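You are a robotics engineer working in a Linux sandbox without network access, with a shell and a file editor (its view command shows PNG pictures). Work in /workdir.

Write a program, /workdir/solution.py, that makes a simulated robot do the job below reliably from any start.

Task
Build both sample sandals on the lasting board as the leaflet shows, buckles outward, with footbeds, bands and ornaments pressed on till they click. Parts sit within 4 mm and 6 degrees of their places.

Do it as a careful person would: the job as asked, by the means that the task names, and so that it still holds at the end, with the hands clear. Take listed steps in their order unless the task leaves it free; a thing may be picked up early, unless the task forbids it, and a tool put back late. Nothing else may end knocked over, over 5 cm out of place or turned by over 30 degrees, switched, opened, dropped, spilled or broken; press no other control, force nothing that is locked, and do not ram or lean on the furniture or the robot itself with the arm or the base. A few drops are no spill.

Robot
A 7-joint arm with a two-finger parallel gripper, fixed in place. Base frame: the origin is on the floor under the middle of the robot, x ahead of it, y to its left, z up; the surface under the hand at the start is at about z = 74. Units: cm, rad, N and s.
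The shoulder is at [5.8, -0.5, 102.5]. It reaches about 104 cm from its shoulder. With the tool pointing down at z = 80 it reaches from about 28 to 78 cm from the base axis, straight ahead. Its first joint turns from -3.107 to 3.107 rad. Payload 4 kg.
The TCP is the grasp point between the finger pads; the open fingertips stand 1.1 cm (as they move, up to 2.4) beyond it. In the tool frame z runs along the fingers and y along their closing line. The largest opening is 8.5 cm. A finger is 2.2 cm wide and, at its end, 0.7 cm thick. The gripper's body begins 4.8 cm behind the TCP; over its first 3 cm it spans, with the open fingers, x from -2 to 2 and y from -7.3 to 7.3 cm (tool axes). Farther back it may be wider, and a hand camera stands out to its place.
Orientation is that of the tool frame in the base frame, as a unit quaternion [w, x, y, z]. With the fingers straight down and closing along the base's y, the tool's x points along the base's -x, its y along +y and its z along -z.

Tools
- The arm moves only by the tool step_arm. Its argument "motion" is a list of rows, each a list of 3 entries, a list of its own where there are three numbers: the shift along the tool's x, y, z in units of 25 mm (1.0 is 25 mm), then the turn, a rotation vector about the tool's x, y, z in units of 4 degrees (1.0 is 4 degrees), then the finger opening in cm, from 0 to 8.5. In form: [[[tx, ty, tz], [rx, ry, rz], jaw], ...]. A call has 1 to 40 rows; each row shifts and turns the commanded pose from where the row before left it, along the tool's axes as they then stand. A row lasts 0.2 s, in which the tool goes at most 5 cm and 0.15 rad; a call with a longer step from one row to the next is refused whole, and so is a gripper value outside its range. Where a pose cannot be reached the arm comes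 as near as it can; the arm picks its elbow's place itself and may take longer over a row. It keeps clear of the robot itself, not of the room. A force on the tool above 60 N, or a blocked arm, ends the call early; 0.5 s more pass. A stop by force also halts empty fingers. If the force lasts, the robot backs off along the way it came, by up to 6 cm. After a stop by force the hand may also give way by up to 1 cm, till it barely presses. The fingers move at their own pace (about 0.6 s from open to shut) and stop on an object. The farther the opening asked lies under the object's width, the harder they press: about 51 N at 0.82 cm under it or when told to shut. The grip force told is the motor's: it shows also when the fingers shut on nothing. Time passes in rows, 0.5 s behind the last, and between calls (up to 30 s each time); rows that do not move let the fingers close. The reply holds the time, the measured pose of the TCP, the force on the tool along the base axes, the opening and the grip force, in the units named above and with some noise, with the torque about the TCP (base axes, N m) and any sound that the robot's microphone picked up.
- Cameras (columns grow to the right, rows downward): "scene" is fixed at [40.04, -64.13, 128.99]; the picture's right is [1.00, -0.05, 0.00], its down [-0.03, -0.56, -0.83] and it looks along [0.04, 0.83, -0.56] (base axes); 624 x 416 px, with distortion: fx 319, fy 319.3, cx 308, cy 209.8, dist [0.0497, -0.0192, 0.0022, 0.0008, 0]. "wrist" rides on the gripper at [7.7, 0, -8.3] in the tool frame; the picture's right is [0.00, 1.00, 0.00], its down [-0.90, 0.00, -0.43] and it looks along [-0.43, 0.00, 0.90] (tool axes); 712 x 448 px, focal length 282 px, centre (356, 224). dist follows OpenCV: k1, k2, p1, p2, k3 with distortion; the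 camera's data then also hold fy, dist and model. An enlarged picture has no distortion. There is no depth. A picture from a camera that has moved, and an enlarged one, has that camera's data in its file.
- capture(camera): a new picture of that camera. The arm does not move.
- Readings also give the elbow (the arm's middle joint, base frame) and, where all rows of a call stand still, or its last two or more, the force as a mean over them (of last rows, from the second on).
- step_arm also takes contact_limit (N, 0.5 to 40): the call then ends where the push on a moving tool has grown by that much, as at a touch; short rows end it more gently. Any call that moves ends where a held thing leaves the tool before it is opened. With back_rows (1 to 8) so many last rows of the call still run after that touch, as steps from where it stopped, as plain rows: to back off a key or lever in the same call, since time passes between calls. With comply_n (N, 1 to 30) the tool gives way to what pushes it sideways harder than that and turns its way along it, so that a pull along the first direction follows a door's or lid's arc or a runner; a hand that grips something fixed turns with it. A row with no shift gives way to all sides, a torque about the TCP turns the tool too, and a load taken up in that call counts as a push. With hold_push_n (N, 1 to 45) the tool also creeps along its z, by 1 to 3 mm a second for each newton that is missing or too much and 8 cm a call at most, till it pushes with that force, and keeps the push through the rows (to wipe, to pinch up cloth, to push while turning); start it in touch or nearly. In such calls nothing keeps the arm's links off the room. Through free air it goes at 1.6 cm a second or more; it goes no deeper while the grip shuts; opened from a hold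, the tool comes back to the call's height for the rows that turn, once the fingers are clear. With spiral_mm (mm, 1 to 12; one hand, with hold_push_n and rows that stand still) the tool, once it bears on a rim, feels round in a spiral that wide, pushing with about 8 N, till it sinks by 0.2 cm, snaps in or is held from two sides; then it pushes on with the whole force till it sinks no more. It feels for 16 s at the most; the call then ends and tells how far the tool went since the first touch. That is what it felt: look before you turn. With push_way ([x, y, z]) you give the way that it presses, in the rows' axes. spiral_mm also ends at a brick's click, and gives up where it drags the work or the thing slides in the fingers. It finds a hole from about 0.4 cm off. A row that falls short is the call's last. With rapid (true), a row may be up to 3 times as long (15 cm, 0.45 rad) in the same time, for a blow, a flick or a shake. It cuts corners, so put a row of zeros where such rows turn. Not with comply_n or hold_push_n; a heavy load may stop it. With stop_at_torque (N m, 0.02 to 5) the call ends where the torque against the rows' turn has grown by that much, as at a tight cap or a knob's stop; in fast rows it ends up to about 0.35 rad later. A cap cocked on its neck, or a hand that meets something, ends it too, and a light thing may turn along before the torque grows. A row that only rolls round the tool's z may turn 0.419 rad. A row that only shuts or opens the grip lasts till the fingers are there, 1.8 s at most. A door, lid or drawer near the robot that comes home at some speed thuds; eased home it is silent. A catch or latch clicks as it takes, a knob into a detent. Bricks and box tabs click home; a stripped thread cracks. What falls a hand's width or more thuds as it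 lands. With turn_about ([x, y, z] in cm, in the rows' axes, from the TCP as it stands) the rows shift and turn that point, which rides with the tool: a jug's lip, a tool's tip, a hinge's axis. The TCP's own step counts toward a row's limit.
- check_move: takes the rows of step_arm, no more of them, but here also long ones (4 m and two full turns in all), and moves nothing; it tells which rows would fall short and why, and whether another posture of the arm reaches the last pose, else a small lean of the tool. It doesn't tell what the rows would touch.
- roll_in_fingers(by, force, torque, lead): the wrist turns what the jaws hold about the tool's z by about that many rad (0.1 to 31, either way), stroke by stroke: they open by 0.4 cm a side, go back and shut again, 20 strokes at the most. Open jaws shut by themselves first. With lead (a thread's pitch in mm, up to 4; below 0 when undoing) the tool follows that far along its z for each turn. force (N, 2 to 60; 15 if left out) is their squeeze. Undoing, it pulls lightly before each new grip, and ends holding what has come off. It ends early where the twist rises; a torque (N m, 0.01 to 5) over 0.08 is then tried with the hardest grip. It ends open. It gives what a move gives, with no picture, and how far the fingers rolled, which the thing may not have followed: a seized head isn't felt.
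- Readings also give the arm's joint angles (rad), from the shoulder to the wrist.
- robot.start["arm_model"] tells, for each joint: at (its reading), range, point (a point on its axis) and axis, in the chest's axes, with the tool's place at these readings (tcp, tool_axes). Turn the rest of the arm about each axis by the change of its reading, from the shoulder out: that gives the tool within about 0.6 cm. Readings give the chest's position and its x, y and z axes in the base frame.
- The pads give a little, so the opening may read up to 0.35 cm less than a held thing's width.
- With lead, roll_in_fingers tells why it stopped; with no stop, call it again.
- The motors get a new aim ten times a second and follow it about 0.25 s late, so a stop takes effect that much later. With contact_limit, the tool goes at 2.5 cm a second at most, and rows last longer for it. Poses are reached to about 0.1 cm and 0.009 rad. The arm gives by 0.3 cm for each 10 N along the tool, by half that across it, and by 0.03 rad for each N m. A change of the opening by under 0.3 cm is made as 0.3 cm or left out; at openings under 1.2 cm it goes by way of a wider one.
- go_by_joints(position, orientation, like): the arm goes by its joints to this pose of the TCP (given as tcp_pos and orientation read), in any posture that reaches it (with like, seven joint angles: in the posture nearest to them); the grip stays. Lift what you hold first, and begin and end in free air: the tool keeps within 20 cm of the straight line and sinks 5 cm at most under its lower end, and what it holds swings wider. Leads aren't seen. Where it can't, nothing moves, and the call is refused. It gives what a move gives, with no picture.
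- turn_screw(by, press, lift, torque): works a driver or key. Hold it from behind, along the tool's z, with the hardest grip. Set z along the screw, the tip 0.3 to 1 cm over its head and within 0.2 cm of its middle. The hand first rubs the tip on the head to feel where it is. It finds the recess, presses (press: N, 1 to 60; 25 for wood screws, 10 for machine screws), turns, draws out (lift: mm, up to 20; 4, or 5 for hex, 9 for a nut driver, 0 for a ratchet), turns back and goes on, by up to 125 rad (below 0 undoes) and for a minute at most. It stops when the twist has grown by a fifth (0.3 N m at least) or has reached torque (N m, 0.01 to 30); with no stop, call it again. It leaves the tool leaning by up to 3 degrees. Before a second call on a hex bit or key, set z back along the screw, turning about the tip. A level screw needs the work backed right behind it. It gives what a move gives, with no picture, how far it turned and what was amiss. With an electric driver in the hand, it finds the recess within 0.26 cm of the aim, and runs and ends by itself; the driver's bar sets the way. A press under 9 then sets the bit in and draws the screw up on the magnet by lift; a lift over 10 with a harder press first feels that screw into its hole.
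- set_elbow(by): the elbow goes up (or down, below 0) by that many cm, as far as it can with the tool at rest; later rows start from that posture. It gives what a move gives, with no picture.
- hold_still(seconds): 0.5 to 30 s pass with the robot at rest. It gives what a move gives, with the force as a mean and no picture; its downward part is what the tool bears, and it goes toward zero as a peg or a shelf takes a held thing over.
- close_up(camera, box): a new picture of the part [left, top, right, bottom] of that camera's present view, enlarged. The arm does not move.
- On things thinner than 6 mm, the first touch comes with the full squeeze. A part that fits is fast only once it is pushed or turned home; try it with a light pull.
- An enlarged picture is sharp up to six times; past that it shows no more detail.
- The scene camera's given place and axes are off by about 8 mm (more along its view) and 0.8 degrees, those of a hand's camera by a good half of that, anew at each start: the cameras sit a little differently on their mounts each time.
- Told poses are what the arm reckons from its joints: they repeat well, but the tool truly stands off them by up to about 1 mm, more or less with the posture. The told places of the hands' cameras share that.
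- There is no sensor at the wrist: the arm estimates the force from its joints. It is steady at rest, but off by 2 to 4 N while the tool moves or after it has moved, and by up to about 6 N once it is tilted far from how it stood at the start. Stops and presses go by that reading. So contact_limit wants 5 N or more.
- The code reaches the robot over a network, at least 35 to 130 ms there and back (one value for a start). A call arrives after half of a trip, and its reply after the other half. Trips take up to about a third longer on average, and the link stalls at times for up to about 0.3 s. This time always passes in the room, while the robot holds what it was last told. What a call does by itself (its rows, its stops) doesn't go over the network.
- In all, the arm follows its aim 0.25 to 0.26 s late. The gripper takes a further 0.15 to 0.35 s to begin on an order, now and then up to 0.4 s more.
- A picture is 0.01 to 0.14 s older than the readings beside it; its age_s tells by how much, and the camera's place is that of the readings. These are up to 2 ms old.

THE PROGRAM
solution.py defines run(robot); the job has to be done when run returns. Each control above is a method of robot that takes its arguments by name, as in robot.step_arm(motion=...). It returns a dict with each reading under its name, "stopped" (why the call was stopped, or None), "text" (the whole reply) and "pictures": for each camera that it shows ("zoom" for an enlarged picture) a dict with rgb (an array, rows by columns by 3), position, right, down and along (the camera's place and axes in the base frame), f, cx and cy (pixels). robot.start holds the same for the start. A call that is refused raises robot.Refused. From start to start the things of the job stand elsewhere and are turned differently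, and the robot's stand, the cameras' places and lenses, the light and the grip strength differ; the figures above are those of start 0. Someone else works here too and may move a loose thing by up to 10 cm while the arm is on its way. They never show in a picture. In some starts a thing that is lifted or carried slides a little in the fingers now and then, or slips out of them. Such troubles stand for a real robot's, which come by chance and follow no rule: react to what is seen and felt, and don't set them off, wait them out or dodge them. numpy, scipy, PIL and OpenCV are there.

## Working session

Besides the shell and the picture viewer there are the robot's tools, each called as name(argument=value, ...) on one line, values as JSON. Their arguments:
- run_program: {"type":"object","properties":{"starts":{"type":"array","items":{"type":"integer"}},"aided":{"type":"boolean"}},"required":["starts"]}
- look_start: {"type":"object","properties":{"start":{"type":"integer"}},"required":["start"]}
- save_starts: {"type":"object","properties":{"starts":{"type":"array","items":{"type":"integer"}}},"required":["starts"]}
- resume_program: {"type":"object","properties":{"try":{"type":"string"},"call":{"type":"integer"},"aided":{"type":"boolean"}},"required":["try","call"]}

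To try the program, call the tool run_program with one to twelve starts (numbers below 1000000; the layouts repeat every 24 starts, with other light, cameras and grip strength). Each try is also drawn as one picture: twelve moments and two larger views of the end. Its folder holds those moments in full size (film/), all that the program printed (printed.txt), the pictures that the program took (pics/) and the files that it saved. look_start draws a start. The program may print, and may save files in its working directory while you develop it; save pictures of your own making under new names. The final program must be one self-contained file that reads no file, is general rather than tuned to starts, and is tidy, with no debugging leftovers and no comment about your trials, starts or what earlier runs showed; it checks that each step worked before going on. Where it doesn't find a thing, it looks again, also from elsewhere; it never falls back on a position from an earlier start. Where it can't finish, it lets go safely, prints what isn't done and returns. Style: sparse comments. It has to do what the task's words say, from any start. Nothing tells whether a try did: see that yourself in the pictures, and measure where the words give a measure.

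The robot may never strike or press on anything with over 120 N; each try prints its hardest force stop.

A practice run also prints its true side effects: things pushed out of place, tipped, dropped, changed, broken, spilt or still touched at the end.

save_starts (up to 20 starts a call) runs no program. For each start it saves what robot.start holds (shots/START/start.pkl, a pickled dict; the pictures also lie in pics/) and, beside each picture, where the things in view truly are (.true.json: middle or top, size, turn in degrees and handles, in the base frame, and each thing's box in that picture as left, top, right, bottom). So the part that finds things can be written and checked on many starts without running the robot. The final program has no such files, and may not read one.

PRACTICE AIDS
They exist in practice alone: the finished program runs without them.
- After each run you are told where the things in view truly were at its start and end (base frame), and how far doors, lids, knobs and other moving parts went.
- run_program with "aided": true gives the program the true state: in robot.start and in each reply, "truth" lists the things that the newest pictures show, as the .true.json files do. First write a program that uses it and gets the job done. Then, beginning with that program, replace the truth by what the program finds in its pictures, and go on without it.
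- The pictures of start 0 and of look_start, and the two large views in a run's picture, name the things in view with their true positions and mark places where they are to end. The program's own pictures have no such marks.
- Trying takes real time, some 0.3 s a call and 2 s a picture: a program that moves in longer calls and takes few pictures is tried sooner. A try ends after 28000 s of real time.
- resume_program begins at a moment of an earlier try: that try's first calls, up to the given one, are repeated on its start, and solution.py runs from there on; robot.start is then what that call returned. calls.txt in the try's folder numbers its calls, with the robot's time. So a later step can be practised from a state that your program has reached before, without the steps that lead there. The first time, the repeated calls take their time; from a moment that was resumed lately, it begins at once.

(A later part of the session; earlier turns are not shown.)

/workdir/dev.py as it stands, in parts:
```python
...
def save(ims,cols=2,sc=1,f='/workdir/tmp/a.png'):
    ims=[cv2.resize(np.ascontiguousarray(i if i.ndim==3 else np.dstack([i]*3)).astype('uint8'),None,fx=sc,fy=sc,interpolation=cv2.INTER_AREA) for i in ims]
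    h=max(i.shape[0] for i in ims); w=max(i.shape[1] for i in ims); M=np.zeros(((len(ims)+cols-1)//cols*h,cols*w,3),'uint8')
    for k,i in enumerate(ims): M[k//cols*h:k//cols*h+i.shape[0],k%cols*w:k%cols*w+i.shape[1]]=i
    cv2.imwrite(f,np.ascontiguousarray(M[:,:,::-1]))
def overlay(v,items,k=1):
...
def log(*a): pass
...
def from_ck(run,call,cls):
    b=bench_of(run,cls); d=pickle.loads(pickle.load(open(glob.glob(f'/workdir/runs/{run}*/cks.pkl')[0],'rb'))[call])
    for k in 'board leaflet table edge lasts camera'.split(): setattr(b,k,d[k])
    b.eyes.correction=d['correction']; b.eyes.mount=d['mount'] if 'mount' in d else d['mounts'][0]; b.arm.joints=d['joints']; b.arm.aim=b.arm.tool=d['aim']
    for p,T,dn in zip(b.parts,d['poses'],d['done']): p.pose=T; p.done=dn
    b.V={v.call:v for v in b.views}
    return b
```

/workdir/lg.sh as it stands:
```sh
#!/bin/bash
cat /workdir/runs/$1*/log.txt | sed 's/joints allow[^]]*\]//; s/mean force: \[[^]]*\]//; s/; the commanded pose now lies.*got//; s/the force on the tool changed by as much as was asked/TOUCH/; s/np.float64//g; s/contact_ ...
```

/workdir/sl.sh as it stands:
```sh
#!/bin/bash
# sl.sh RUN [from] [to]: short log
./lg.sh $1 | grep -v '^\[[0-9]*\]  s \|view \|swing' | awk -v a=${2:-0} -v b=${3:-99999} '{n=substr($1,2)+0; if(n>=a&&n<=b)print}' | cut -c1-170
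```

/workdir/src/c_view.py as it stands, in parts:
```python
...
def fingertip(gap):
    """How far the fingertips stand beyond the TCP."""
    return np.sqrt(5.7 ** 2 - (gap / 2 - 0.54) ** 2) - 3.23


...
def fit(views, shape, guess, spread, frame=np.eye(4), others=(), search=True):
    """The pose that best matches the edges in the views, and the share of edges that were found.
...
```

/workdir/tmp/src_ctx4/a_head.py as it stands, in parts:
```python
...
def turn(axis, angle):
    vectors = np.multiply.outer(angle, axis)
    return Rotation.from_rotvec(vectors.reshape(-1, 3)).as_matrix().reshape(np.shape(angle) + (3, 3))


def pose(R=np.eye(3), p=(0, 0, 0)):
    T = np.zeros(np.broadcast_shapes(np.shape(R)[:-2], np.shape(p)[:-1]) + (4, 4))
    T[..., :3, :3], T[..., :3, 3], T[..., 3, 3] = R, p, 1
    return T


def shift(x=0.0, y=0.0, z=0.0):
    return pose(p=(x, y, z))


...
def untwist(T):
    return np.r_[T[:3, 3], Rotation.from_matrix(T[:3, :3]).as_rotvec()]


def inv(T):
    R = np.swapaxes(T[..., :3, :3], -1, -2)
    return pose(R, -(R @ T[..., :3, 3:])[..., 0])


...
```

run_program(starts=[6,7,8,9,10,11,12,13])

```text
start 6: the program ran to its end; ended at 805 s after 426 calls; force stops 0; side effects: none; picture: runs/024_start6/film.png
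truly, at the start (base frame, cm): left outsole middle [67.8, 1.4, 75.1], turned 92.0 degrees; left midsole middle [67.5, 46.5, 74.5], turned 89.0 degrees; right outsole middle [69.8, 36.4, 75.1], turned 91.0 degrees; right midsole middle [70.0, -10.1, 74.5], turned 88.0 degrees; left footbed middle [72.5, -20.6, 74.5], turned 91.0 degrees; toe band middle [52.1, -5.1, 75.0], turned 74.0 degrees; flower ornament middle [51.2, 48.6, 74.5], turned 73.0 degrees; buckle band middle [47.3, 60.9, 75.0], turned 55.0 degrees; instep band middle [61.3, -34.2, 75.1], turned -94.0 degrees; concho ornament middle [50.2, 26.1, 74.5], turned 56.0 degrees; right footbed middle [67.9, 64.4, 74.5], turned 177.0 degrees; toe band middle [43.3, 50.5, 75.0], turned -54.0 degrees; flower ornament middle [44.1, -7.2, 74.5], turned 155.0 degrees; buckle band middle [52.7, -27.1, 75.0], turned 10.0 degrees; instep band middle [53.0, 36.0, 75.1], turned -146.0 degrees; concho ornament middle [52.2, 53.8, 74.5], turned -102.0 degrees
truly, at the end (base frame, cm): left outsole middle [67.1, 12.7, 76.7], turned 90.0 degrees; left midsole middle [67.1, 12.7, 76.9], turned 90.0 degrees; right outsole middle [67.1, 23.4, 76.7], turned 90.0 degrees; right midsole middle [67.1, 23.4, 76.9], turned 90.0 degrees; left footbed middle [67.1, 12.7, 78.0], turned 90.0 degrees; toe band middle [52.1, -5.1, 75.0], turned 74.0 degrees; flower ornament middle [51.2, 48.6, 74.5], turned 73.0 degrees; buckle band middle [63.3, 12.6, 79.6], turned 90.0 degrees; instep band middle [68.3, 12.6, 80.8], turned 89.0 degrees; concho ornament middle [50.2, 26.1, 74.5], turned 56.0 degrees; right footbed middle [67.1, 23.4, 78.0], turned 90.0 degrees; toe band middle [41.4, 45.6, 75.0], turned -47.0 degrees; flower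 ornament middle [44.1, -7.2, 74.5], turned 155.0 degrees; buckle band middle [52.7, -27.1, 75.0], turned 10.0 degrees; instep band middle [68.3, 23.5, 80.8], turned 90.0 degrees; concho ornament middle [52.2, 53.8, 74.5], turned -102.0 degrees
left buckle band: it is not on its seat
left buckle band: it was not found
left buckle band: it was not found
left buckle band: it was not found
left buckle band: it was not found
left buckle band: it was not found
left buckle band: it was not found
left buckle band: it was not found
GAVE UP the left buckle band would not go on
125 views [425] 849 s cpu 90

start 7: the program ran to its end; ended at 919 s after 563 calls; force stops 0; side effects: none; picture: runs/024_start7/film.png
truly, at the start (base frame, cm): left outsole middle [73.4, 1.5, 75.1], turned 92.0 degrees; left midsole middle [66.6, 48.7, 74.5], turned 91.0 degrees; right outsole middle [68.0, 35.5, 75.1], turned 88.0 degrees; right midsole middle [72.0, -9.5, 74.5], turned 84.0 degrees; left footbed middle [62.4, -19.8, 74.5], turned 88.0 degrees; toe band middle [52.4, 0.5, 76.0], turned 98.0 degrees; flower ornament middle [49.7, 22.3, 74.5], turned 73.0 degrees; buckle band middle [49.9, 46.2, 75.0], turned -82.0 degrees; instep band middle [55.5, -32.7, 75.1], turned 143.0 degrees; concho ornament middle [49.8, 16.6, 74.5], turned 160.0 degrees; right footbed middle [67.8, 58.2, 74.5], turned 90.0 degrees; toe band middle [53.0, 35.2, 75.0], turned 63.0 degrees; flower ornament middle [53.7, -10.1, 74.5], turned 123.0 degrees; buckle band middle [72.2, -30.3, 75.0], turned 79.0 degrees; instep band middle [63.9, 70.3, 75.1], turned 95.0 degrees; concho ornament middle [49.8, 27.0, 74.5], turned 90.0 degrees
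truly, at the end (base frame, cm): left outsole middle [67.2, 12.8, 76.7], turned 90.0 degrees; left midsole middle [67.1, 12.8, 76.9], turned 90.0 degrees; right outsole middle [67.1, 23.4, 76.7], turned 90.0 degrees; right midsole middle [67.1, 23.4, 76.9], turned 90.0 degrees; left footbed middle [67.2, 12.8, 78.0], turned 90.0 degrees; toe band middle [52.4, 0.5, 76.0], turned 98.0 degrees; flower ornament middle [49.7, 22.3, 74.5], turned 73.0 degrees; buckle band middle [49.9, 46.2, 75.0], turned -82.0 degrees; instep band middle [68.3, 12.6, 80.8], turned 90.0 degrees; concho ornament middle [49.8, 16.6, 74.5], turned 160.0 degrees; right footbed middle [67.1, 23.4, 78.0], turned 89.0 degrees; toe band middle [53.0, 35.2, 75.0], turned 63.0 degrees; flower ornament middle [53.7, -10.1, 74.5], turned 123.0 degrees; buckle band middle [72.2, -30.3, 75.0], turned 79.0 degrees; instep band middle [64.7, 66.0, 76.2], turned 7.0 degrees; concho ornament middle [49.8, 27.0, 74.5], turned 90.0 degrees
left outsole: the fingers missed it
left outsole: it cannot be put on as it is held
right instep band: too little of the thing is in view
right instep band: it was not found
right instep band: it was not found
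right instep band: it was not found
right instep band: it was not found
right instep band: it was not found
right instep band: it was not found
right instep band: it was not found
right instep band: it was not found
right instep band: it was not found
GAVE UP the right instep band would not go on
169 views [525] 940 s cpu 137

start 8: the program ran to its end; ended at 940 s after 512 calls; force stops 0; side effects: none; picture: runs/024_start8/film.png
truly, at the start (base frame, cm): left outsole middle [69.3, 4.9, 75.1], turned 88.0 degrees; left midsole middle [68.4, 50.0, 74.5], turned 92.0 degrees; right outsole middle [67.5, 40.1, 75.1], turned 92.0 degrees; right midsole middle [65.8, -5.7, 74.5], turned 93.0 degrees; left footbed middle [67.8, -15.7, 74.5], turned 90.0 degrees; toe band middle [52.1, 6.4, 75.0], turned 147.0 degrees; flower ornament middle [49.5, 24.1, 74.5], turned 9.0 degrees; buckle band middle [41.9, 60.0, 75.0], turned 6.0 degrees; instep band middle [68.6, -30.3, 75.1], turned 52.0 degrees; concho ornament middle [50.3, 14.0, 74.5], turned 77.0 degrees; right footbed middle [63.8, 63.4, 74.5], turned 85.0 degrees; toe band middle [46.6, 48.8, 75.0], turned 178.0 degrees; flower ornament middle [51.3, 30.4, 74.5], turned 89.0 degrees; buckle band middle [43.3, -4.2, 75.0], turned -135.0 degrees; instep band middle [35.1, 49.1, 75.1], turned -84.0 degrees; concho ornament middle [52.9, 46.9, 74.5], turned -62.0 degrees
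truly, at the end (base frame, cm): left outsole middle [67.4, 17.7, 76.9], turned 91.0 degrees; left midsole middle [67.4, 17.8, 77.1], turned 91.0 degrees; right outsole middle [67.2, 28.2, 76.7], turned 90.0 degrees; right midsole middle [67.2, 28.3, 76.9], turned 89.0 degrees; left footbed middle [67.3, 17.7, 78.2], turned 91.0 degrees; toe band middle [60.7, 17.9, 79.9], turned 90.0 degrees; flower ornament middle [60.6, 17.8, 81.9], turned 0.0 degrees; buckle band middle [64.5, 17.5, 80.2], turned 90.0 degrees; instep band middle [68.5, 17.6, 81.0], turned 90.0 degrees; concho ornament middle [68.4, 17.5, 84.0], turned 93.0 degrees; right footbed middle [67.2, 28.2, 78.0], turned 90.0 degrees; toe band middle [60.5, 28.1, 79.8], turned 90.0 degrees; flower ornament middle [60.5, 28.1, 81.8], turned 90.0 degrees; buckle band middle [64.4, 28.4, 80.1], turned 90.0 degrees; instep band middle [68.4, 28.4, 80.8], turned -90.0 degrees; concho ornament middle [68.4, 28.4, 83.8], turned -28.0 degrees
ALL DONE
91 views [511] 1023 s cpu 45

start 9: the program ran to its end; ended at 742 s after 400 calls; force stops 0; side effects: none; picture: runs/024_start9/film.png
truly, at the start (base frame, cm): left outsole middle [72.1, -5.2, 75.1], turned 92.0 degrees; left midsole middle [63.7, 41.6, 74.5], turned 94.0 degrees; right outsole middle [73.1, 30.9, 75.1], turned 93.0 degrees; right midsole middle [69.1, -15.8, 74.5], turned 86.0 degrees; left footbed middle [61.1, -39.5, 74.5], turned -97.0 degrees; toe band middle [53.8, -4.4, 75.0], turned -67.0 degrees; flower ornament middle [56.1, 28.9, 74.5], turned 77.0 degrees; buckle band middle [40.6, 46.9, 75.0], turned -95.0 degrees; instep band middle [73.5, -25.9, 75.1], turned -12.0 degrees; concho ornament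 middle [51.2, 2.4, 74.5], turned -94.0 degrees; right footbed middle [73.8, 60.8, 74.5], turned 30.0 degrees; toe band middle [48.3, 49.3, 75.0], turned -88.0 degrees; flower ornament middle [50.2, 18.9, 74.5], turned 112.0 degrees; buckle band middle [50.9, -13.8, 75.0], turned -174.0 degrees; instep band middle [50.4, 57.3, 75.1], turned 1.0 degrees; concho ornament middle [51.1, 33.3, 74.5], turned -172.0 degrees
truly, at the end (base frame, cm): left outsole middle [67.1, 7.7, 76.7], turned 90.0 degrees; left midsole middle [67.0, 7.7, 76.9], turned 90.0 degrees; right outsole middle [67.2, 18.3, 76.7], turned 90.0 degrees; right midsole middle [67.1, 18.3, 76.9], turned 90.0 degrees; left footbed middle [67.1, 7.7, 78.0], turned 90.0 degrees; toe band middle [60.4, 7.9, 79.8], turned 90.0 degrees; flower ornament middle [60.4, 7.9, 81.8], turned 45.0 degrees; buckle band middle [64.3, 7.5, 80.1], turned 90.0 degrees; instep band middle [68.2, 7.5, 80.8], turned 90.0 degrees; concho ornament middle [68.2, 7.5, 83.8], turned -124.0 degrees; right footbed middle [67.2, 18.3, 78.0], turned 90.0 degrees; toe band middle [60.5, 18.1, 79.8], turned 90.0 degrees; flower ornament middle [60.5, 18.1, 81.8], turned 90.0 degrees; buckle band middle [64.4, 18.5, 80.1], turned 90.0 degrees; instep band middle [68.3, 18.5, 80.8], turned 90.0 degrees; concho ornament middle [68.3, 18.5, 83.8], turned 143.0 degrees
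ALL DONE
75 views [398] 838 s cpu 39

start 10: the program ran to its end; ended at 984 s after 542 calls; force stops 0; side effects: none; picture: runs/024_start10/film.png
truly, at the start (base frame, cm): left outsole middle [67.5, -0.9, 75.1], turned 91.0 degrees; left midsole middle [70.9, 48.9, 74.5], turned 110.0 degrees; right outsole middle [70.0, 34.8, 75.1], turned 87.0 degrees; right midsole middle [70.4, -14.2, 74.5], turned 89.0 degrees; left footbed middle [77.6, -29.7, 74.5], turned 79.0 degrees; toe band middle [51.4, -4.9, 75.0], turned -15.0 degrees; flower ornament middle [51.0, 13.3, 74.5], turned 99.0 degrees; buckle band middle [44.9, 50.2, 75.0], turned -167.0 degrees; instep band middle [55.8, -24.4, 75.1], turned -101.0 degrees; concho ornament middle [50.6, -13.5, 74.5], turned -180.0 degrees; right footbed middle [58.0, 67.6, 74.5], turned -59.0 degrees; toe band middle [54.2, 36.4, 75.0], turned -79.0 degrees; flower ornament middle [50.3, 1.5, 74.5], turned 73.0 degrees; buckle band middle [42.4, -7.2, 75.0], turned -152.0 degrees; instep band middle [52.9, 46.2, 75.1], turned -172.0 degrees; concho ornament middle [50.2, 25.2, 74.5], turned 89.0 degrees
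truly, at the end (base frame, cm): left outsole middle [67.1, 12.8, 76.7], turned 90.0 degrees; left midsole middle [67.1, 12.9, 76.9], turned 90.0 degrees; right outsole middle [67.2, 23.3, 76.7], turned 90.0 degrees; right midsole middle [67.2, 23.4, 76.9], turned 89.0 degrees; left footbed middle [67.1, 12.8, 78.0], turned 90.0 degrees; toe band middle [60.5, 13.1, 79.8], turned 90.0 degrees; flower ornament middle [60.5, 13.1, 81.8], turned 90.0 degrees; buckle band middle [64.4, 12.7, 80.1], turned 90.0 degrees; instep band middle [68.3, 12.7, 80.8], turned 90.0 degrees; concho ornament middle [68.3, 12.7, 83.8], turned -106.0 degrees; right footbed middle [67.2, 23.3, 78.0], turned 89.0 degrees; toe band middle [60.5, 23.2, 79.8], turned 89.0 degrees; flower ornament middle [60.5, 23.2, 81.8], turned 44.0 degrees; buckle band middle [64.4, 23.5, 80.1], turned 89.0 degrees; instep band middle [68.3, 23.5, 80.8], turned 89.0 degrees; concho ornament middle [68.3, 23.5, 83.8], turned 118.0 degrees
left midsole: the fingers came down on something
left midsole: it is not where it was
right footbed: the arm stopped in row 5: the held thing left the tool; the commanded pose is now the measured one
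left toe band: the arm stopped on its way: the held thing left the tool; the commanded pose is now the measured one
ALL DONE
97 views [541] 1091 s cpu 48

start 11: the program ran to its end; ended at 524 s after 311 calls; force stops 0; side effects: none; picture: runs/024_start11/film.png
truly, at the start (base frame, cm): left outsole middle [70.3, -0.2, 75.1], turned 92.0 degrees; left midsole middle [66.8, 46.8, 74.5], turned 93.0 degrees; right outsole middle [73.3, 36.9, 75.1], turned 91.0 degrees; right midsole middle [70.3, -10.3, 74.5], turned 89.0 degrees; left footbed middle [70.8, -27.3, 74.5], turned 143.0 degrees; toe band middle [44.3, -9.0, 75.0], turned 75.0 degrees; flower ornament middle [50.1, 29.0, 74.5], turned 92.0 degrees; buckle band middle [53.8, 56.9, 75.0], turned -175.0 degrees; instep band middle [53.6, -25.4, 75.1], turned -152.0 degrees; concho ornament middle [51.2, 9.8, 74.5], turned 172.0 degrees; right footbed middle [71.8, 59.8, 74.5], turned -107.0 degrees; toe band middle [50.5, 35.1, 76.0], turned 105.0 degrees; flower ornament middle [55.0, 3.7, 74.5], turned -33.0 degrees; buckle band middle [52.9, -13.1, 75.0], turned 70.0 degrees; instep band middle [39.5, 52.0, 75.1], turned 175.0 degrees; concho ornament middle [45.7, 47.0, 74.5], turned 21.0 degrees
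truly, at the end (base frame, cm): left outsole middle [67.1, 12.8, 76.7], turned 90.0 degrees; left midsole middle [67.1, 12.8, 76.9], turned 90.0 degrees; right outsole middle [67.0, 23.4, 76.7], turned 90.0 degrees; right midsole middle [67.0, 23.4, 76.9], turned 90.0 degrees; left footbed middle [67.1, 12.8, 78.0], turned 90.0 degrees; toe band middle [44.3, -9.0, 75.0], turned 75.0 degrees; flower ornament middle [50.1, 29.0, 74.5], turned 92.0 degrees; buckle band middle [53.8, 56.9, 75.0], turned -175.0 degrees; instep band middle [53.6, -25.4, 75.1], turned -152.0 degrees; concho ornament middle [51.2, 9.8, 74.5], turned 172.0 degrees; right footbed middle [65.9, 55.5, 74.5], turned -158.0 degrees; toe band middle [50.5, 35.1, 76.0], turned 105.0 degrees; flower ornament middle [55.0, 3.7, 74.5], turned -33.0 degrees; buckle band middle [52.9, -13.1, 75.0], turned 70.0 degrees; instep band middle [39.5, 52.0, 75.1], turned 175.0 degrees; concho ornament middle [45.7, 47.0, 74.5], turned 21.0 degrees
right footbed: too little of the thing is in view
right footbed: too little of the thing is in view
right footbed: too little of the thing is in view
right footbed: too little of the thing is in view
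right footbed: too little of the thing is in view
right footbed: too little of the thing is in view
right footbed: too little of the thing is in view
right footbed: too little of the thing is in view
right footbed: it is not where it was
GAVE UP the right footbed would not go on
79 views [278] 501 s cpu 48

start 12: the program ran to its end; ended at 390 s after 201 calls; force stops 0; side effects: none; picture: runs/024_start12/film.png
truly, at the start (base frame, cm): left outsole middle [61.8, 6.6, 75.1], turned 91.0 degrees; left midsole middle [62.5, 51.5, 74.5], turned 89.0 degrees; right outsole middle [64.5, 40.7, 75.1], turned 85.0 degrees; right midsole middle [63.8, -3.8, 74.5], turned 85.0 degrees; left footbed middle [66.3, -22.1, 74.5], turned -118.0 degrees; toe band middle [47.5, 6.3, 76.0], turned 89.0 degrees; flower ornament middle [45.1, 26.0, 74.5], turned 103.0 degrees; buckle band middle [44.9, 55.4, 75.0], turned -60.0 degrees; instep band middle [46.5, -3.6, 75.1], turned -142.0 degrees; concho ornament middle [46.9, 39.6, 74.5], turned -87.0 degrees; right footbed middle [64.5, 61.9, 74.5], turned 87.0 degrees; toe band middle [46.1, 47.2, 75.0], turned -4.0 degrees; flower ornament middle [45.2, 13.7, 74.5], turned 53.0 degrees; buckle band middle [38.9, -3.3, 75.0], turned -90.0 degrees; instep band middle [58.9, 74.2, 75.1], turned 10.0 degrees; concho ornament middle [46.2, 34.9, 74.5], turned 77.0 degrees
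truly, at the end (base frame, cm): left outsole middle [62.1, 17.8, 76.7], turned 90.0 degrees; left midsole middle [62.1, 17.8, 76.9], turned 90.0 degrees; right outsole middle [62.1, 28.3, 76.7], turned 89.0 degrees; right midsole middle [62.1, 28.3, 76.9], turned 89.0 degrees; left footbed middle [62.1, 17.8, 78.0], turned 89.0 degrees; toe band middle [47.5, 6.3, 76.0], turned 89.0 degrees; flower ornament middle [45.1, 26.0, 74.5], turned 103.0 degrees; buckle band middle [44.9, 55.4, 75.0], turned -60.0 degrees; instep band middle [63.3, 17.6, 80.8], turned 89.0 degrees; concho ornament middle [46.9, 39.6, 74.5], turned -87.0 degrees; right footbed middle [62.1, 28.3, 78.0], turned 89.0 degrees; toe band middle [46.1, 47.2, 75.0], turned -4.0 degrees; flower ornament middle [45.2, 13.7, 74.5], turned 53.0 degrees; buckle band middle [38.9, -3.3, 75.0], turned -90.0 degrees; instep band middle [56.9, 76.0, 75.1], turned 39.0 degrees; concho ornament middle [46.2, 34.9, 74.5], turned 77.0 degrees
right instep band: it cannot be gripped
right instep band: it cannot be gripped
right instep band: it cannot be gripped
right instep band: it cannot be gripped
right instep band: it cannot be gripped
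right instep band: it cannot be gripped
right instep band: it cannot be gripped
right instep band: it cannot be gripped
right instep band: it cannot be gripped
GAVE UP the right instep band would not go on
47 views [201] 429 s cpu 32

start 13: the program ran to its end; ended at 710 s after 373 calls; force stops 0; side effects: none; picture: runs/024_start13/film.png
truly, at the start (base frame, cm): left outsole middle [69.3, -4.6, 75.1], turned 95.0 degrees; left midsole middle [67.5, 41.5, 74.5], turned 89.0 degrees; right outsole middle [68.5, 31.3, 75.1], turned 94.0 degrees; right midsole middle [72.8, -15.5, 74.5], turned -95.0 degrees; left footbed middle [78.6, -32.2, 74.5], turned -124.0 degrees; toe band middle [42.2, -14.2, 75.0], turned 117.0 degrees; flower ornament middle [50.8, 8.6, 74.5], turned -109.0 degrees; buckle band middle [39.0, 50.8, 75.0], turned -176.0 degrees; instep band middle [58.4, -38.0, 75.1], turned 31.0 degrees; concho ornament middle [52.2, -11.6, 74.5], turned -20.0 degrees; right footbed middle [67.9, 58.9, 74.5], turned -157.0 degrees; flower ornament middle [52.3, -3.3, 74.5], turned 6.0 degrees; buckle band middle [54.7, -25.9, 75.0], turned -124.0 degrees; instep band middle [51.8, 43.3, 75.1], turned 131.0 degrees; concho ornament middle [52.1, 30.1, 74.5], turned 84.0 degrees; leaflet middle [37.2, 12.6, 87.3], turned 90.0 degrees
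truly, at the end (base frame, cm): left outsole middle [67.2, 7.7, 76.7], turned 90.0 degrees; left midsole middle [67.2, 7.8, 76.9], turned 90.0 degrees; right outsole middle [67.2, 18.3, 76.7], turned 90.0 degrees; right midsole middle [67.2, 18.3, 76.9], turned 89.0 degrees; left footbed middle [67.2, 7.7, 78.0], turned 90.0 degrees; toe band middle [42.2, -14.2, 75.0], turned 117.0 degrees; flower ornament middle [50.8, 8.6, 74.5], turned -109.0 degrees; buckle band middle [64.4, 7.6, 80.1], turned 90.0 degrees; instep band middle [68.3, 7.6, 80.8], turned 90.0 degrees; concho ornament middle [52.2, -11.6, 74.5], turned -20.0 degrees; right footbed middle [67.2, 18.3, 78.0], turned 89.0 degrees; flower ornament middle [52.3, -3.3, 74.5], turned 6.0 degrees; buckle band middle [64.4, 18.5, 80.1], turned 89.0 degrees; instep band middle [68.4, 18.4, 80.8], turned 89.0 degrees; concho ornament middle [52.1, 30.1, 74.5], turned 84.0 degrees; lasting board middle [67.0, 13.0, 75.0], turned 90.0 degrees
left instep band: the arm stopped on its way: the held thing left the tool; the commanded pose is now the measured one
left buckle band: the fingers missed it
left toe band: it cannot be gripped
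left toe band: it cannot be gripped
left toe band: it cannot be gripped
left toe band: it cannot be gripped
left toe band: it cannot be gripped
left toe band: it cannot be gripped
left toe band: it cannot be gripped
left toe band: it cannot be gripped
left toe band: it cannot be gripped
left toe band: it cannot be gripped
GAVE UP the left toe band would not go on
71 views [372] 756 s cpu 46
```

```bash
cd /workdir; grep -m2 keys runs/024_start6/log.txt; grep -h keys runs/024_start6/log.txt | sed -n 20,24p | cut -c150-; ./lg.sh 024_start6 | grep -v 'swing\|view\|keys' | awk '/advance left buckle/{f=1} f' | head -120 | cut -c1-170
```

```text
[3] keys ['stopped', 'text', '1.32 times; it has an f, cx and cy of its own', 'pictures'] None [ 53.69  32.45 112.56]
[5] keys ['stopped', 'text', '1.76 times; it has an f, cx and cy of its own', 'pictures'] None [ 55.61  17.67 112.56]





[198] advance left buckle band (45.42,62.21,75.00 y-125.7 t90.0) direct inf here inf final 0.0
[198] drag (49.79,59.96,78.57 y114.2 t174.0) [-9.  0.  0.] (36.42,62.21,75.00 y-125.7 t90.0)
[199]  s 3  [66.84, 23.55, 87.37] F [-0.8, 1.9, 1.3] gap 0.85 0.1   
[203] sight (45.42,62.21,75.00 y-125.7 t90.0) (45.49,62.26,75.00 y-125.5 t90.0) 0.95
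[203] buckle 0.83 0.24
[204]  s 2  [49.78, 59.96, 79.17] F [2.2, 0.0, 2.2] gap 0.85 0.0  
[205]  s 7 {'cl': 6} [49.8, 60.03, 78.42] F [1.3, 0.1, 4.9] gap 0.85 0.1  
[206]  s 1  [49.81, 60.04, 78.42] F [0.7, -0.6, 8.4] gap 0.85 0.0  
[207]  s 16  [40.8, 59.98, 77.87] F [1.8, 0.4, -1.7] gap 0.85 0.5  
[208]  s 2  [40.79, 59.94, 81.38] F [2.8, -1.9, -1.4] gap 0.85 0.1  
[209]  s 3  [40.8, 59.96, 81.42] F [2.7, -1.7, -1.2] gap 8.52 0.1   
[213] CHECKPOINT left buckle band
[213] advance left buckle band (38.74,63.29,75.00 y-121.1 t90.0) direct inf here 0.54 final 0.0
[213] pick [1.24 0.   1.59] width 5.77 lean -4.0
[214]  s 3  [41.23, 61.29, 91.58] F [2.3, -2.9, -1.8] gap 7.24 0.0   
[216] sight (38.74,63.29,75.00 y-121.1 t90.0) (38.70,63.30,75.00 y-121.1 t90.0) 0.96
[216] buckle 0.86 0.14
[217]  s 1  [40.0, 62.5, 81.77] F [3.1, -0.6, -0.6] gap 7.24 0.0  
[218]  s 14 {'cl': 6} [40.08, 62.47, 76.26] F [0.5, -1.5, 0.5] gap 7.24 0.0  
[219]  s 3  [40.09, 62.49, 76.31] F [0.3, -1.5, 1.6] gap 5.76 39.6   
[220]  s 5  [40.13, 62.45, 82.72] F [2.8, -1.5, -1.8] gap 5.76 39.2  
[220] put down (35.52,46.48,75.00 y45.0 t90.0)
[222] in hand [0.02 0.04 -0.03 | -0.0 0.3 -0.2] 0.95
[222] buckle 0.86 0.27
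[223]  s 1  [34.33, 47.57, 79.29] F [2.2, -2.2, 1.0] gap 5.76 39.1  
[224]  s 7 {'cl': 6} [34.3, 47.6, 76.93] F [3.3, -1.5, -0.3] gap 5.76 39.4  
[225]  s 5 {'cl': 6} [34.36, 47.61, 76.3] F [2.9, -1.5, 4.4] gap 5.76 38.5  
[226]  s 3  [34.34, 47.58, 76.13] F [3.1, -1.5, -0.9] gap 7.28 0.1   
[227]  s 4  [34.37, 47.54, 82.68] F [1.4, 0.8, -0.5] gap 7.28 0.1  
[227] CHECKPOINT left buckle band
[227] advance left buckle band (35.52,46.48,75.00 y45.0 t90.0) direct 2.19 here 0.0 final 0.0
[227] pick [1.37 0.   3.04] width 5.77 lean -44.0
[228]  s 3  [34.36, 47.54, 82.64] F [1.3, 0.9, -0.5] gap 7.28 0.1   
[230] sight (35.52,46.48,75.00 y45.0 t90.0) (35.50,46.53,75.01 y45.0 t90.0) 0.95
[230] buckle 0.88 0.24
[231]  s 1  [33.39, 48.66, 81.9] F [1.1, -0.3, 2.3] gap 7.28 0.1  
[232]  s 14 {'cl': 6} [33.37, 48.66, 76.41] F [-0.9, 1.0, 1.7] gap 7.28 0.2  
[233]  s 3  [33.36, 48.67, 76.44] F [-0.6, 1.0, 2.0] gap 5.76 40.2   
[234]  s 5  [33.39, 48.66, 82.95] F [0.5, 1.6, 0.9] gap 5.76 40.5  
[234] hover [-0.6 -0.1 -5.7]
[239] in hand [-0.39 0.19 -0.11 | -0.1 0.4 0.7] 0.46
[239] in hand [-0.41 -0.03 -0.21 | -0.1 1.2 -0.1] 0.57
[239] buckle 0.87 0.39
[239] base (66.89,12.76,77.50 y89.5 t0.3) [0.02 0.03 -0.02 | -0.0 -0.0 0.3] 0.93
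[240]  s 3  [63.15, 12.58, 84.67] F [1.2, 2.8, 0.8] gap 5.68 45.0  
[241]  s 3  [63.18, 12.65, 82.23] F [0.3, 0.6, 4.3] gap 5.68 45.2  
[241] off goal [0.13 -0.06 -0.10 | -0.1 0.2 -0.1]
[242]  s 8 {'cl': 6} [63.19, 12.65, 82.21] F [0.8, 1.2, 1.5] gap 5.68 44.6 stopped in row 4: TOUCH
[242] touched [0.03 0.06 1.14]
[243]  s 4  [63.07, 12.64, 82.03] F [-3.5, -0.2, 10.1] gap 5.68 45.0  
[244]  s 3  [62.86, 12.66, 81.74] F [-7.1, 0.3, 12.0] gap 5.68 45.3  
[245]  s 3  [62.8, 12.67, 81.62] F [-6.7, 0.2, 14.9] gap 5.64 45.2  
[246]  s 1  [62.81, 12.68, 81.7] F [0.1, 0.7, 2.7] gap 5.64 45.5  
[246] guided [-0.35  0.09  0.63]
[247]  s 6  [63.17, 12.62, 84.87] F [1.3, 1.0, 1.8] gap 5.64 45.0  
[247] hover [-0.7 -0.1 -5.7]
[249] in hand [-0.31 0.03 -0.16 | -0.2 0.6 0.5] 0.48
[249] in hand [-1.19 -0.01 0.37 | -0.0 7.0 -0.2] 0.54
[249] buckle 0.5 0.56
[249] base (66.91,12.79,77.48 y89.7 t0.3) [0.05 -0.01 -0.03 | -0.0 -0.0 -0.1] 0.87
[250]  s 3  [63.9, 12.59, 85.62] F [-0.3, 1.6, 0.1] gap 5.64 45.9  
[251]  s 3  [63.87, 12.57, 83.03] F [1.4, 0.2, 3.0] gap 5.64 45.6  
[251] off goal [-0.06 -0.01 -0.01 | -0.1 0.2 0.1]
[252]  s 8 {'cl': 6} [63.92, 12.57, 82.16] F [-0.9, 0.6, 6.0] gap 5.64 45.5  
[252] touched [-0.    0.01  0.1 ]
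[253]  s 4  [63.91, 12.58, 82.15] F [-4.4, 0.0, 13.5] gap 5.64 45.2  
[254]  s 4  [63.93, 12.58, 82.15] F [-5.1, 0.6, 20.1] gap 5.64 45.2  
[255]  s 4  [63.82, 12.61, 82.07] F [-7.4, -0.2, 27.2] gap 5.68 45.9  
[256]  s 4  [63.62, 12.62, 81.76] F [-10.2, -1.9, 29.9] gap 5.68 46.7  
[257]  s 3  [63.48, 12.64, 81.48] F [-10.4, 0.1, 31.2] gap 5.68 47.1  
[258]  s 3  [63.42, 12.64, 81.44] F [-0.8, 0.9, 0.7] gap 5.72 46.7  
[258] pressed [-0.5   0.08 -0.62] 28.0
[259]  s 3  [63.47, 12.64, 81.48] F [0.3, 0.9, 1.5] gap 7.28 0.1   
[260]  s 4  [63.45, 12.73, 88.03] F [0.6, 1.7, 1.4] gap 7.28 0.0  
[261] inspect [0.00 -0.00 0.02 | -0.0 -0.0 -0.0] 0.12
[261] inspect [-0.40 0.37 -0.03 | 0.0 -0.0 -0.2] 0.34
[261] TROUBLE it is not on its seat
[262]  s 2  [63.48, 12.69, 90.98] F [-0.4, 1.9, 1.4] gap 7.28 0.0  
[262] CHECKPOINT left buckle band
[263]  s 3  [63.48, 12.69, 90.98] F [-0.5, 1.8, 1.5] gap 8.52 0.1   
[275] TROUBLE it was not found
[275] CHECKPOINT left buckle band
[276]  s 3  [42.79, 45.06, 91.54] F [-0.4, -1.9, -2.6] gap 8.52 0.1   
[300] TROUBLE it was not found
[300] CHECKPOINT left buckle band
[301]  s 3  [46.96, -27.11, 92.54] F [1.8, -1.1, -0.6] gap 8.52 0.1   
[325] TROUBLE it was not found
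[325] CHECKPOINT left buckle band
[326]  s 3  [52.25, 49.06, 90.94] F [1.5, -1.1, -3.3] gap 8.52 0.1   
[350] TROUBLE it was not found
[350] CHECKPOINT left buckle band
[351]  s 3  [48.55, -30.91, 92.56] F [2.6, -2.2, 1.0] gap 8.52 0.0   
[375] TROUBLE it was not found
[375] CHECKPOINT left buckle band
[376]  s 3  [52.14, 49.13, 91.03] F [1.3, -1.9, -1.0] gap 8.52 0.0   
[400] TROUBLE it was not found
[400] CHECKPOINT left buckle band
[401]  s 3  [48.57, -30.88, 92.56] F [2.4, -2.1, -0.1] gap 8.52 0.0   
[425] TROUBLE it was not found
[425] CHECKPOINT left buckle band
```

```bash
cd /workdir && sed -i '/log(.keys./d' src/g_eyes.py && cat > tmp/m2.py <<'EOF'
exec(open('/workdir/dev.py').read())
b=from_ck('024_start6',227,Builder)
p=b.parts[8]
ims=[]
for c in (230,239,249,261):
    ims.append(overlay(b.V[c],[]))
save(ims,2)
EOF
python3 tmp/m2.py
```

```text
(no output)
```

View /workdir/tmp/a.png

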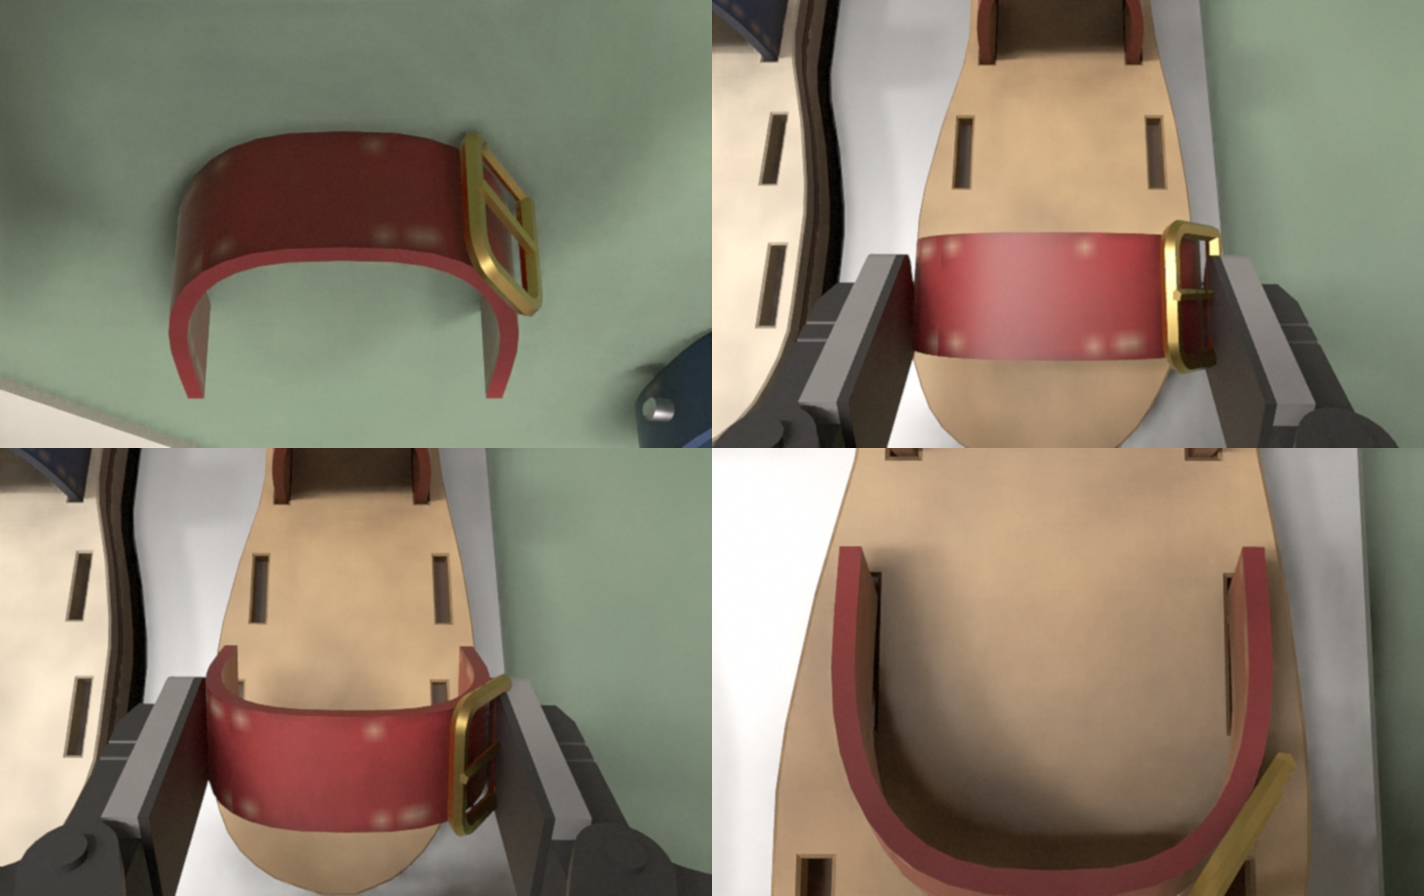

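```bash
cd /workdir && python3 - <<'EOF'
import glob,re,collections,numpy as np
S=collections.defaultdict(list)
for f in sorted(glob.glob('runs/02[34]*/log.txt')):
    kind=None; last={}
    for l in open(f):
        m=re.match(r'\[(\d+)\] advance \w+ (\w+)',l)
        if m: kind=m.group(2)
        m=re.match(r'\[(\d+)\] in hand \[(.*)\] ([\d.]+)',l)
        if m: last[m.group(1)]=(kind,float(m.group(3)),m.group(2))
    for c,(k,s,t) in last.items():
        S[k].append(s)
        v=np.array(t.replace('|','').split(),float)
        if s<0.8 or np.abs(v[:3]).max()>0.3 or np.abs(v[3:]).max()>2: print(f[5:17],c,k,s,t)
for k in S: print(k,len(S[k]),np.percentile(S[k],[0,5,25,50]).round(2))
EOF
cat > tmp/m2.py <<'EOF'
exec(open('/workdir/dev.py').read())
b=from_ck('024_start6',227,Builder)
p=b.parts[8]
g=np.argmin(np.linalg.norm(p.grasps[:,:3,3]-[1.37,0,3.04],axis=1)+ (p.grasps[:,2,0]<0)); held=inv(p.grasps[g])
ims=[]
for c in (239,249):
    v=b.V[c]; R=[]; t=time.time()
    frame=inv(held)@shift(z=fingertip(5.77)-0.5)
    for ry in np.radians(range(-50,51,10)):
        try: T,s=fit([v],p.shape,v.tool@held@frame@pose(turn(Y,ry))@inv(frame),[1.3,.15,1.0,.03,.1,.04],frame)
        except Trouble: continue
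        u=untwist(inv(frame)@inv(held)@inv(v.tool)@T@frame); print(c,np.degrees(ry).round(),u[:3],np.degrees(u[3:]),round(s,2)); R.append((s,T))
    print(time.time()-t)
    ims.append(overlay(v,[(p.shape,max(R,key=lambda r:r[0])[1])]))
save(ims,2)
EOF
python3 tmp/m2.py
```

```text
023_start1/l 47 outsole 0.76 0.15 -0.06 -0.08 | -0.0 0.1 -0.3
023_start3/l 255 instep 0.98 0.37 -0.06 0.46 | -0.1 -1.6 0.3
024_start10/ 108 midsole 0.73 0.00 0.04 -0.31 | 0.0 1.1 -0.3
024_start10/ 258 instep 0.94 0.29 0.01 -0.15 | 0.1 -8.2 0.1
024_start11/ 63 outsole 0.94 -0.29 0.04 -0.30 | -0.3 9.5 0.3
024_start12/ 109 footbed 0.9 0.51 0.07 0.08 | 0.2 -7.5 0.2
024_start6/l 239 buckle 0.57 -0.41 -0.03 -0.21 | -0.1 1.2 -0.1
024_start6/l 249 buckle 0.54 -1.19 -0.01 0.37 | -0.0 7.0 -0.2
024_start7/l 61 outsole 0.71 -0.33 0.01 -0.18 | -0.0 12.8 -0.5
024_start7/l 67 outsole 0.83 -0.15 -0.02 -0.03 | 0.0 5.0 -0.0
024_start7/l 129 midsole 0.96 -0.34 -0.01 0.09 | -0.0 3.1 0.1
024_start8/l 267 instep 0.99 -0.47 0.01 0.28 | 0.1 1.1 -0.1
024_start8/l 394 toe 0.97 0.23 -0.00 0.17 | 0.2 -2.4 0.0
outsole 30 [0.71 0.78 0.83 0.88]
midsole 28 [0.73 0.85 0.95 0.96]
footbed 23 [0.86 0.9  0.96 0.98]
instep 56 [0.89 0.92 0.95 0.96]
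buckle 29 [0.54 0.67 0.87 0.91]
toe 30 [0.82 0.84 0.91 0.96]
concho 12 [0.87 0.89 0.92 0.98]
flower 10 [0.9  0.9  0.91 0.92]
239 -50.0 [-0.064 -0.012 -0.149] [  0.082 -48.981   0.23 ] 0.33
239 -40.0 [ 0.184  0.001 -0.004] [  0.282 -39.481  -0.458] 0.42
239 -30.0 [ 0.404 -0.007  0.212] [  0.385 -30.355  -0.444] 0.41
239 -20.0 [-1.115 -0.005  0.087] [ -0.365 -15.909  -0.159] 0.44
239 -10.0 [-0.743  0.01  -0.128] [-0.197 -8.633  0.604] 0.52
239 0.0 [-0.54   0.033  0.361] [-0.056  3.933  0.576] 0.76
239 10.0 [-0.447  0.053  0.569] [0.239 9.175 0.102] 0.94
239 20.0 [-0.34   0.039  0.602] [ 0.39  12.001  0.157] 0.85
239 30.0 [0.27  0.023 0.713] [ 0.255 26.328 -0.023] 0.43
239 40.0 [0.604 0.016 0.761] [ 0.237 34.11   0.051] 0.44
239 50.0 [-0.71   0.003  0.486] [-0.198 51.133 -0.338] 0.47
0.817960262298584
249 -50.0 [ 0.365 -0.005  0.896] [ -0.208 -50.287   0.35 ] 0.36
249 -40.0 [-0.567  0.    -0.787] [ -0.066 -38.799   0.081] 0.27
249 -30.0 [-0.229 -0.01  -0.043] [  0.166 -24.759   0.544] 0.4
249 -20.0 [-0.175  0.003  0.323] [  0.245 -17.808   0.432] 0.46
249 -10.0 [0.149 0.008 0.255] [-0.115 -9.724 -0.184] 0.51
249 0.0 [-1.537 -0.008  0.042] [ 0.111  1.725 -0.299] 0.55
249 10.0 [-1.319  0.016  0.502] [-0.402 13.078 -0.013] 0.56
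249 20.0 [-0.772 -0.004  0.485] [-1.009 24.188 -0.408] 0.66
249 30.0 [-0.419  0.048  0.363] [ 0.119 29.06   0.14 ] 0.91
249 40.0 [-0.151  0.013  0.255] [-0.004 32.493  0.328] 0.66
249 50.0 [ 0.379 -0.025  0.12 ] [ 0.174 42.83   0.18 ] 0.49
0.755622148513794
```

```bash
cd /workdir && ./lg.sh 024_start7 | grep -v 'swing\|view' | awk '/advance right instep/{f=1} f' | head -32 | cut -c1-170; echo; ./sl.sh 024_start7 30 85;  echo; ./lg.sh 024_start12 | grep -v 'swing\|view' | awk '/advance right instep/{f=1} f' | head -24 | cut -c1-170
```

```text
[217] advance right instep band (60.96,70.03,75.10 y-84.6 t90.0) direct inf here inf final 0.0
[217] drag (65.84,69.91,78.77 y-40.6 t138.0) [-1.6 -8.9  0. ] (59.40,61.17,75.10 y-84.6 t90.0)
[218]  s 3  [66.96, 12.69, 87.27] F [-0.1, -2.7, -0.1] gap 0.73 0.0   
[222] keys ['stopped', 'text', '2.19 times; it has an f, cx and cy of its own', 'pictures'] None [65.8  69.89 81.74]
[223]  s 2  [65.85, 69.9, 84.79] F [0.1, -1.7, 0.0] gap 0.73 0.1  
[223] CHECKPOINT right instep band
[224]  s 3  [65.86, 69.91, 84.77] F [0.1, -1.8, 0.0] gap 8.51 0.0   
[226] keys ['stopped', 'text', '1.72 times; it has an f, cx and cy of its own', 'pictures'] None [ 59.01  57.97 113.65]
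[228] keys ['stopped', 'text', '2.31 times; it has an f, cx and cy of its own', 'pictures'] None [60.56 66.8  91.04]
[228] advance right instep band (60.96,70.04,75.10 y-84.6 t90.0) direct inf here inf final 0.0
[228] drag (65.83,69.92,78.77 y-40.6 t138.0) [-1.6 -8.9  0. ] (59.40,61.17,75.10 y-84.6 t90.0)
[229]  s 3  [60.57, 66.76, 90.94] F [-0.5, -1.8, -0.4] gap 0.81 0.0   
[231] keys ['stopped', 'text', '2.20 times; it has an f, cx and cy of its own', 'pictures'] None [65.86 69.92 81.76]
[231] sight (60.96,70.04,75.10 y-84.6 t90.0) (61.02,69.87,75.10 y-81.2 t90.0) 0.79
[232]  s 2  [65.84, 69.91, 79.24] F [0.2, -0.7, 0.6] gap 0.81 0.1  
[233]  s 7 {'cl': 6} [65.88, 69.96, 78.75] F [1.6, -1.3, 4.3] gap 0.81 0.0  
[234]  s 1  [65.91, 69.97, 78.75] F [1.6, -1.6, 5.0] gap 0.81 0.0  
[235]  s 16  [64.3, 60.99, 77.94] F [0.4, -1.3, -0.4] gap 0.81 0.1  
[236]  s 2  [64.32, 60.98, 81.52] F [0.5, -1.4, -0.2] gap 0.81 0.0  
[237]  s 3  [64.34, 61.02, 81.54] F [0.1, -0.7, -0.6] gap 8.48 0.2   
[239] keys ['stopped', 'text', '1.30 times; it has an f, cx and cy of its own', 'pictures'] None [ 60.26  56.84 104.92]
[241] keys ['stopped', 'text', '2.51 times; it has an f, cx and cy of its own', 'pictures'] None [60.95 62.83 90.92]
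[244] keys ['stopped', 'text', '1.67 times; it has an f, cx and cy of its own', 'pictures'] None [ 59.83  -8.38 111.12]
[245] go_by_joints REFUSED it found no way there; nothing moved
[246] go_by_joints REFUSED it found no way there; nothing moved
[247] go_by_joints REFUSED it found no way there; nothing moved
[248] go_by_joints REFUSED it found no way there; nothing moved
[249]  s 2  [30.55, 10.17, 132.71] F [-0.1, -2.3, -0.2] gap 8.48 0.1  
[250] keys ['stopped', 'text', '1.71 times; it has an f, cx and cy of its own', 'pictures'] None [ 30.55  10.17 132.71]
[252] keys ['stopped', 'text', '1.37 times; it has an f, cx and cy of its own', 'pictures'] None [ 54.07  33.3  104.91]
[255] keys ['stopped', 'text', '2.57 times; it has an f, cx and cy of its own', 'pictures'] None [ 66.93 -31.59  92.57]
[255] TROUBLE it was not found

[32] keys ['stopped', 'text', '3.58 times; it has an f, cx and cy of its own', 'pictures'] None [52.42 -8.37 93.68]
[34] keys ['stopped', 'text', '4.34 times; it has an f, cx and cy of its own', 'pictures'] None [ 53.81 -17.26  93.7 ]
[36] keys ['stopped', 'text', '2.23 times; it has an f, cx and cy of its own', 'pictures'] None [ 52.08 -38.21  92.47]
[38] keys ['stopped', 'text', '2.38 times; it has an f, cx and cy of its own', 'pictures'] None [ 68.78 -33.52  90.93]
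[41] keys ['stopped', 'text', '3.64 times; it has an f, cx and cy of its own', 'pictures'] None [ 43.75  27.01 105.24]
[41] LEAFLET 18
[41] CHECKPOINT survey
[41] advance left outsole (73.29,1.54,74.00 y92.1 t0.0) direct 0.26 here 0.13 final 0.13
[41] pick [ 2.6  -0.18  2.19] width 5.59 lean 0.0
[44] keys ['stopped', 'text', '1.26 times; it has an f, cx and cy of its own', 'pictures'] None [75.95  1.39 82.65]
[44] sight (73.29,1.54,74.00 y92.1 t0.0) (73.28,1.62,74.00 y92.1 t0.0) 0.88
[48] TROUBLE the fingers missed it
[49] CHECKPOINT left outsole
[52] keys ['stopped', 'text', '1.29 times; it has an f, cx and cy of its own', 'pictures'] None [ 75.79   1.13 105.41]
[52] advance left outsole (65.83,0.60,74.00 y95.5 t0.0) direct 0.26 here 0.13 final 0.13
[52] pick [ 2.6  -0.18  2.19] width 5.59 lean -0.0
[55] keys ['stopped', 'text', '1.25 times; it has an f, cx and cy of its own', 'pictures'] None [68.44  0.66 82.65]
[55] sight (65.83,0.60,74.00 y95.5 t0.0) (65.72,0.58,74.00 y95.5 t0.0) 0.91
[59] hover [ 0.3 -7.5 -3.3]
[61] keys ['stopped', 'text', 'taken', 'pictures'] None [69.73 20.13 81.27]
[61] in hand [0.11 0.01 0.00 | 0.0 0.3 0.7] 0.18
[61] in hand [-0.33 0.01 -0.18 | -0.0 12.8 -0.5] 0.71
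[61] base (67.00,18.04,74.00 y89.9 t0.2) [0.09 -0.04 0.02 | -0.1 0.0 -0.0] 0.93
[63] off goal [0.07 0.05 0.01 | -0.0 -0.1 0.2]
[64] touched [0.08 0.03 0.55]
[65] hover [-0.9  7.5 -3.2]
[67] keys ['stopped', 'text', 'taken', 'pictures'] None [69.99  5.16 81.  ]
[67] in hand [-0.13 0.01 -0.05 | -0.0 1.6 0.4] 0.46
[67] in hand [-0.15 -0.02 -0.03 | 0.0 5.0 -0.0] 0.83
[67] base (67.09,18.00,74.02 y89.9 t0.2) [-0.03 -0.01 -0.02 | -0.1 -0.0 0.1] 0.94
[67] TROUBLE it cannot be put on as it is held
[68] CHECKPOINT left outsole
[75] keys ['stopped', 'text', '1.29 times; it has an f, cx and cy of its own', 'pictures'] None [ 68.5    0.27 105.51]
[75] advance left outsole (65.64,0.66,74.00 y95.1 t0.0) direct 0.26 here 0.13 final 0.13
[75] pick [ 2.6  -0.18  2.19] width 5.59 lean -0.0
[78] keys ['stopped', 'text', '1.25 times; it has an f, cx and cy of its own', 'pictures'] None [68.31  0.73 82.66]
[78] sight (65.64,0.66,74.00 y95.1 t0.0) (65.60,0.66,74.00 y95.3 t0.0) 0.92
[82] hover [ 0.2 -7.5 -3.3]
[84] keys ['stopped', 'text', 'taken', 'pictures'] None [69.66 20.16 81.28]
[84] in hand [0.08 -0.03 -0.10 | -0.0 0.1 -0.0] 0.81
[84] base (67.05,17.99,73.99 y90.0 t0.1) [0.03 0.03 0.01 | -0.0 0.0 -0.1] 0.95

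[185] advance right instep band (58.37,77.04,75.10 y-170.1 t90.0) direct inf here inf final 0.0
[185] drag (59.05,71.34,78.87 y-36.6 t147.0) [-4.5 -7.8  0. ] (53.87,69.24,75.10 y-170.1 t90.0)
[186]  s 3  [61.77, 17.66, 87.3] F [0.1, 0.9, -1.2] gap 0.84 0.0   
[190] keys ['stopped', 'text', '2.38 times; it has an f, cx and cy of its own', 'pictures'] None [59.1  71.33 81.87]
[190] sight (58.37,77.04,75.10 y-170.1 t90.0) (58.44,77.04,75.10 y-170.2 t90.0) 1.0
[191]  s 2  [59.05, 71.4, 79.42] F [0.0, 1.5, -0.4] gap 0.8 0.0  
[192]  s 7 {'cl': 6} [59.07, 71.39, 78.73] F [0.3, 0.4, 4.0] gap 0.84 0.0  
[193]  s 1  [59.06, 71.44, 78.51] F [0.0, 1.8, 4.1] gap 0.84 1.1  
[194]  s 16  [54.68, 63.51, 78.18] F [0.5, 2.3, -0.3] gap 0.8 0.0  
[195]  s 2  [54.6, 63.44, 81.61] F [-0.4, 1.1, -0.2] gap 0.84 0.0  
[196]  s 3  [54.61, 63.45, 81.65] F [0.0, 1.2, 0.1] gap 8.48 0.0   
[198] keys ['stopped', 'text', '1.28 times; it has an f, cx and cy of its own', 'pictures'] None [ 50.57  59.28 104.94]
[200] keys ['stopped', 'text', '2.31 times; it has an f, cx and cy of its own', 'pictures'] None [51.27 71.61 89.91]
[200] CHECKPOINT right instep band
[200] advance right instep band (55.08,78.30,75.10 y-141.2 t90.0) direct inf here inf final 0.0
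[200] TROUBLE it cannot be gripped
[201]  s 2  [51.28, 71.57, 92.95] F [0.1, 1.2, -0.3] gap 8.48 0.1  
[201] CHECKPOINT right instep band
[201] advance right instep band (55.08,78.30,75.10 y-141.2 t90.0) direct inf here inf final 0.0
[201] TROUBLE it cannot be gripped
[201] CHECKPOINT right instep band
[201] advance right instep band (55.08,78.30,75.10 y-141.2 t90.0) direct inf here inf final 0.0
[201] TROUBLE it cannot be gripped
[201] CHECKPOINT right instep band
```

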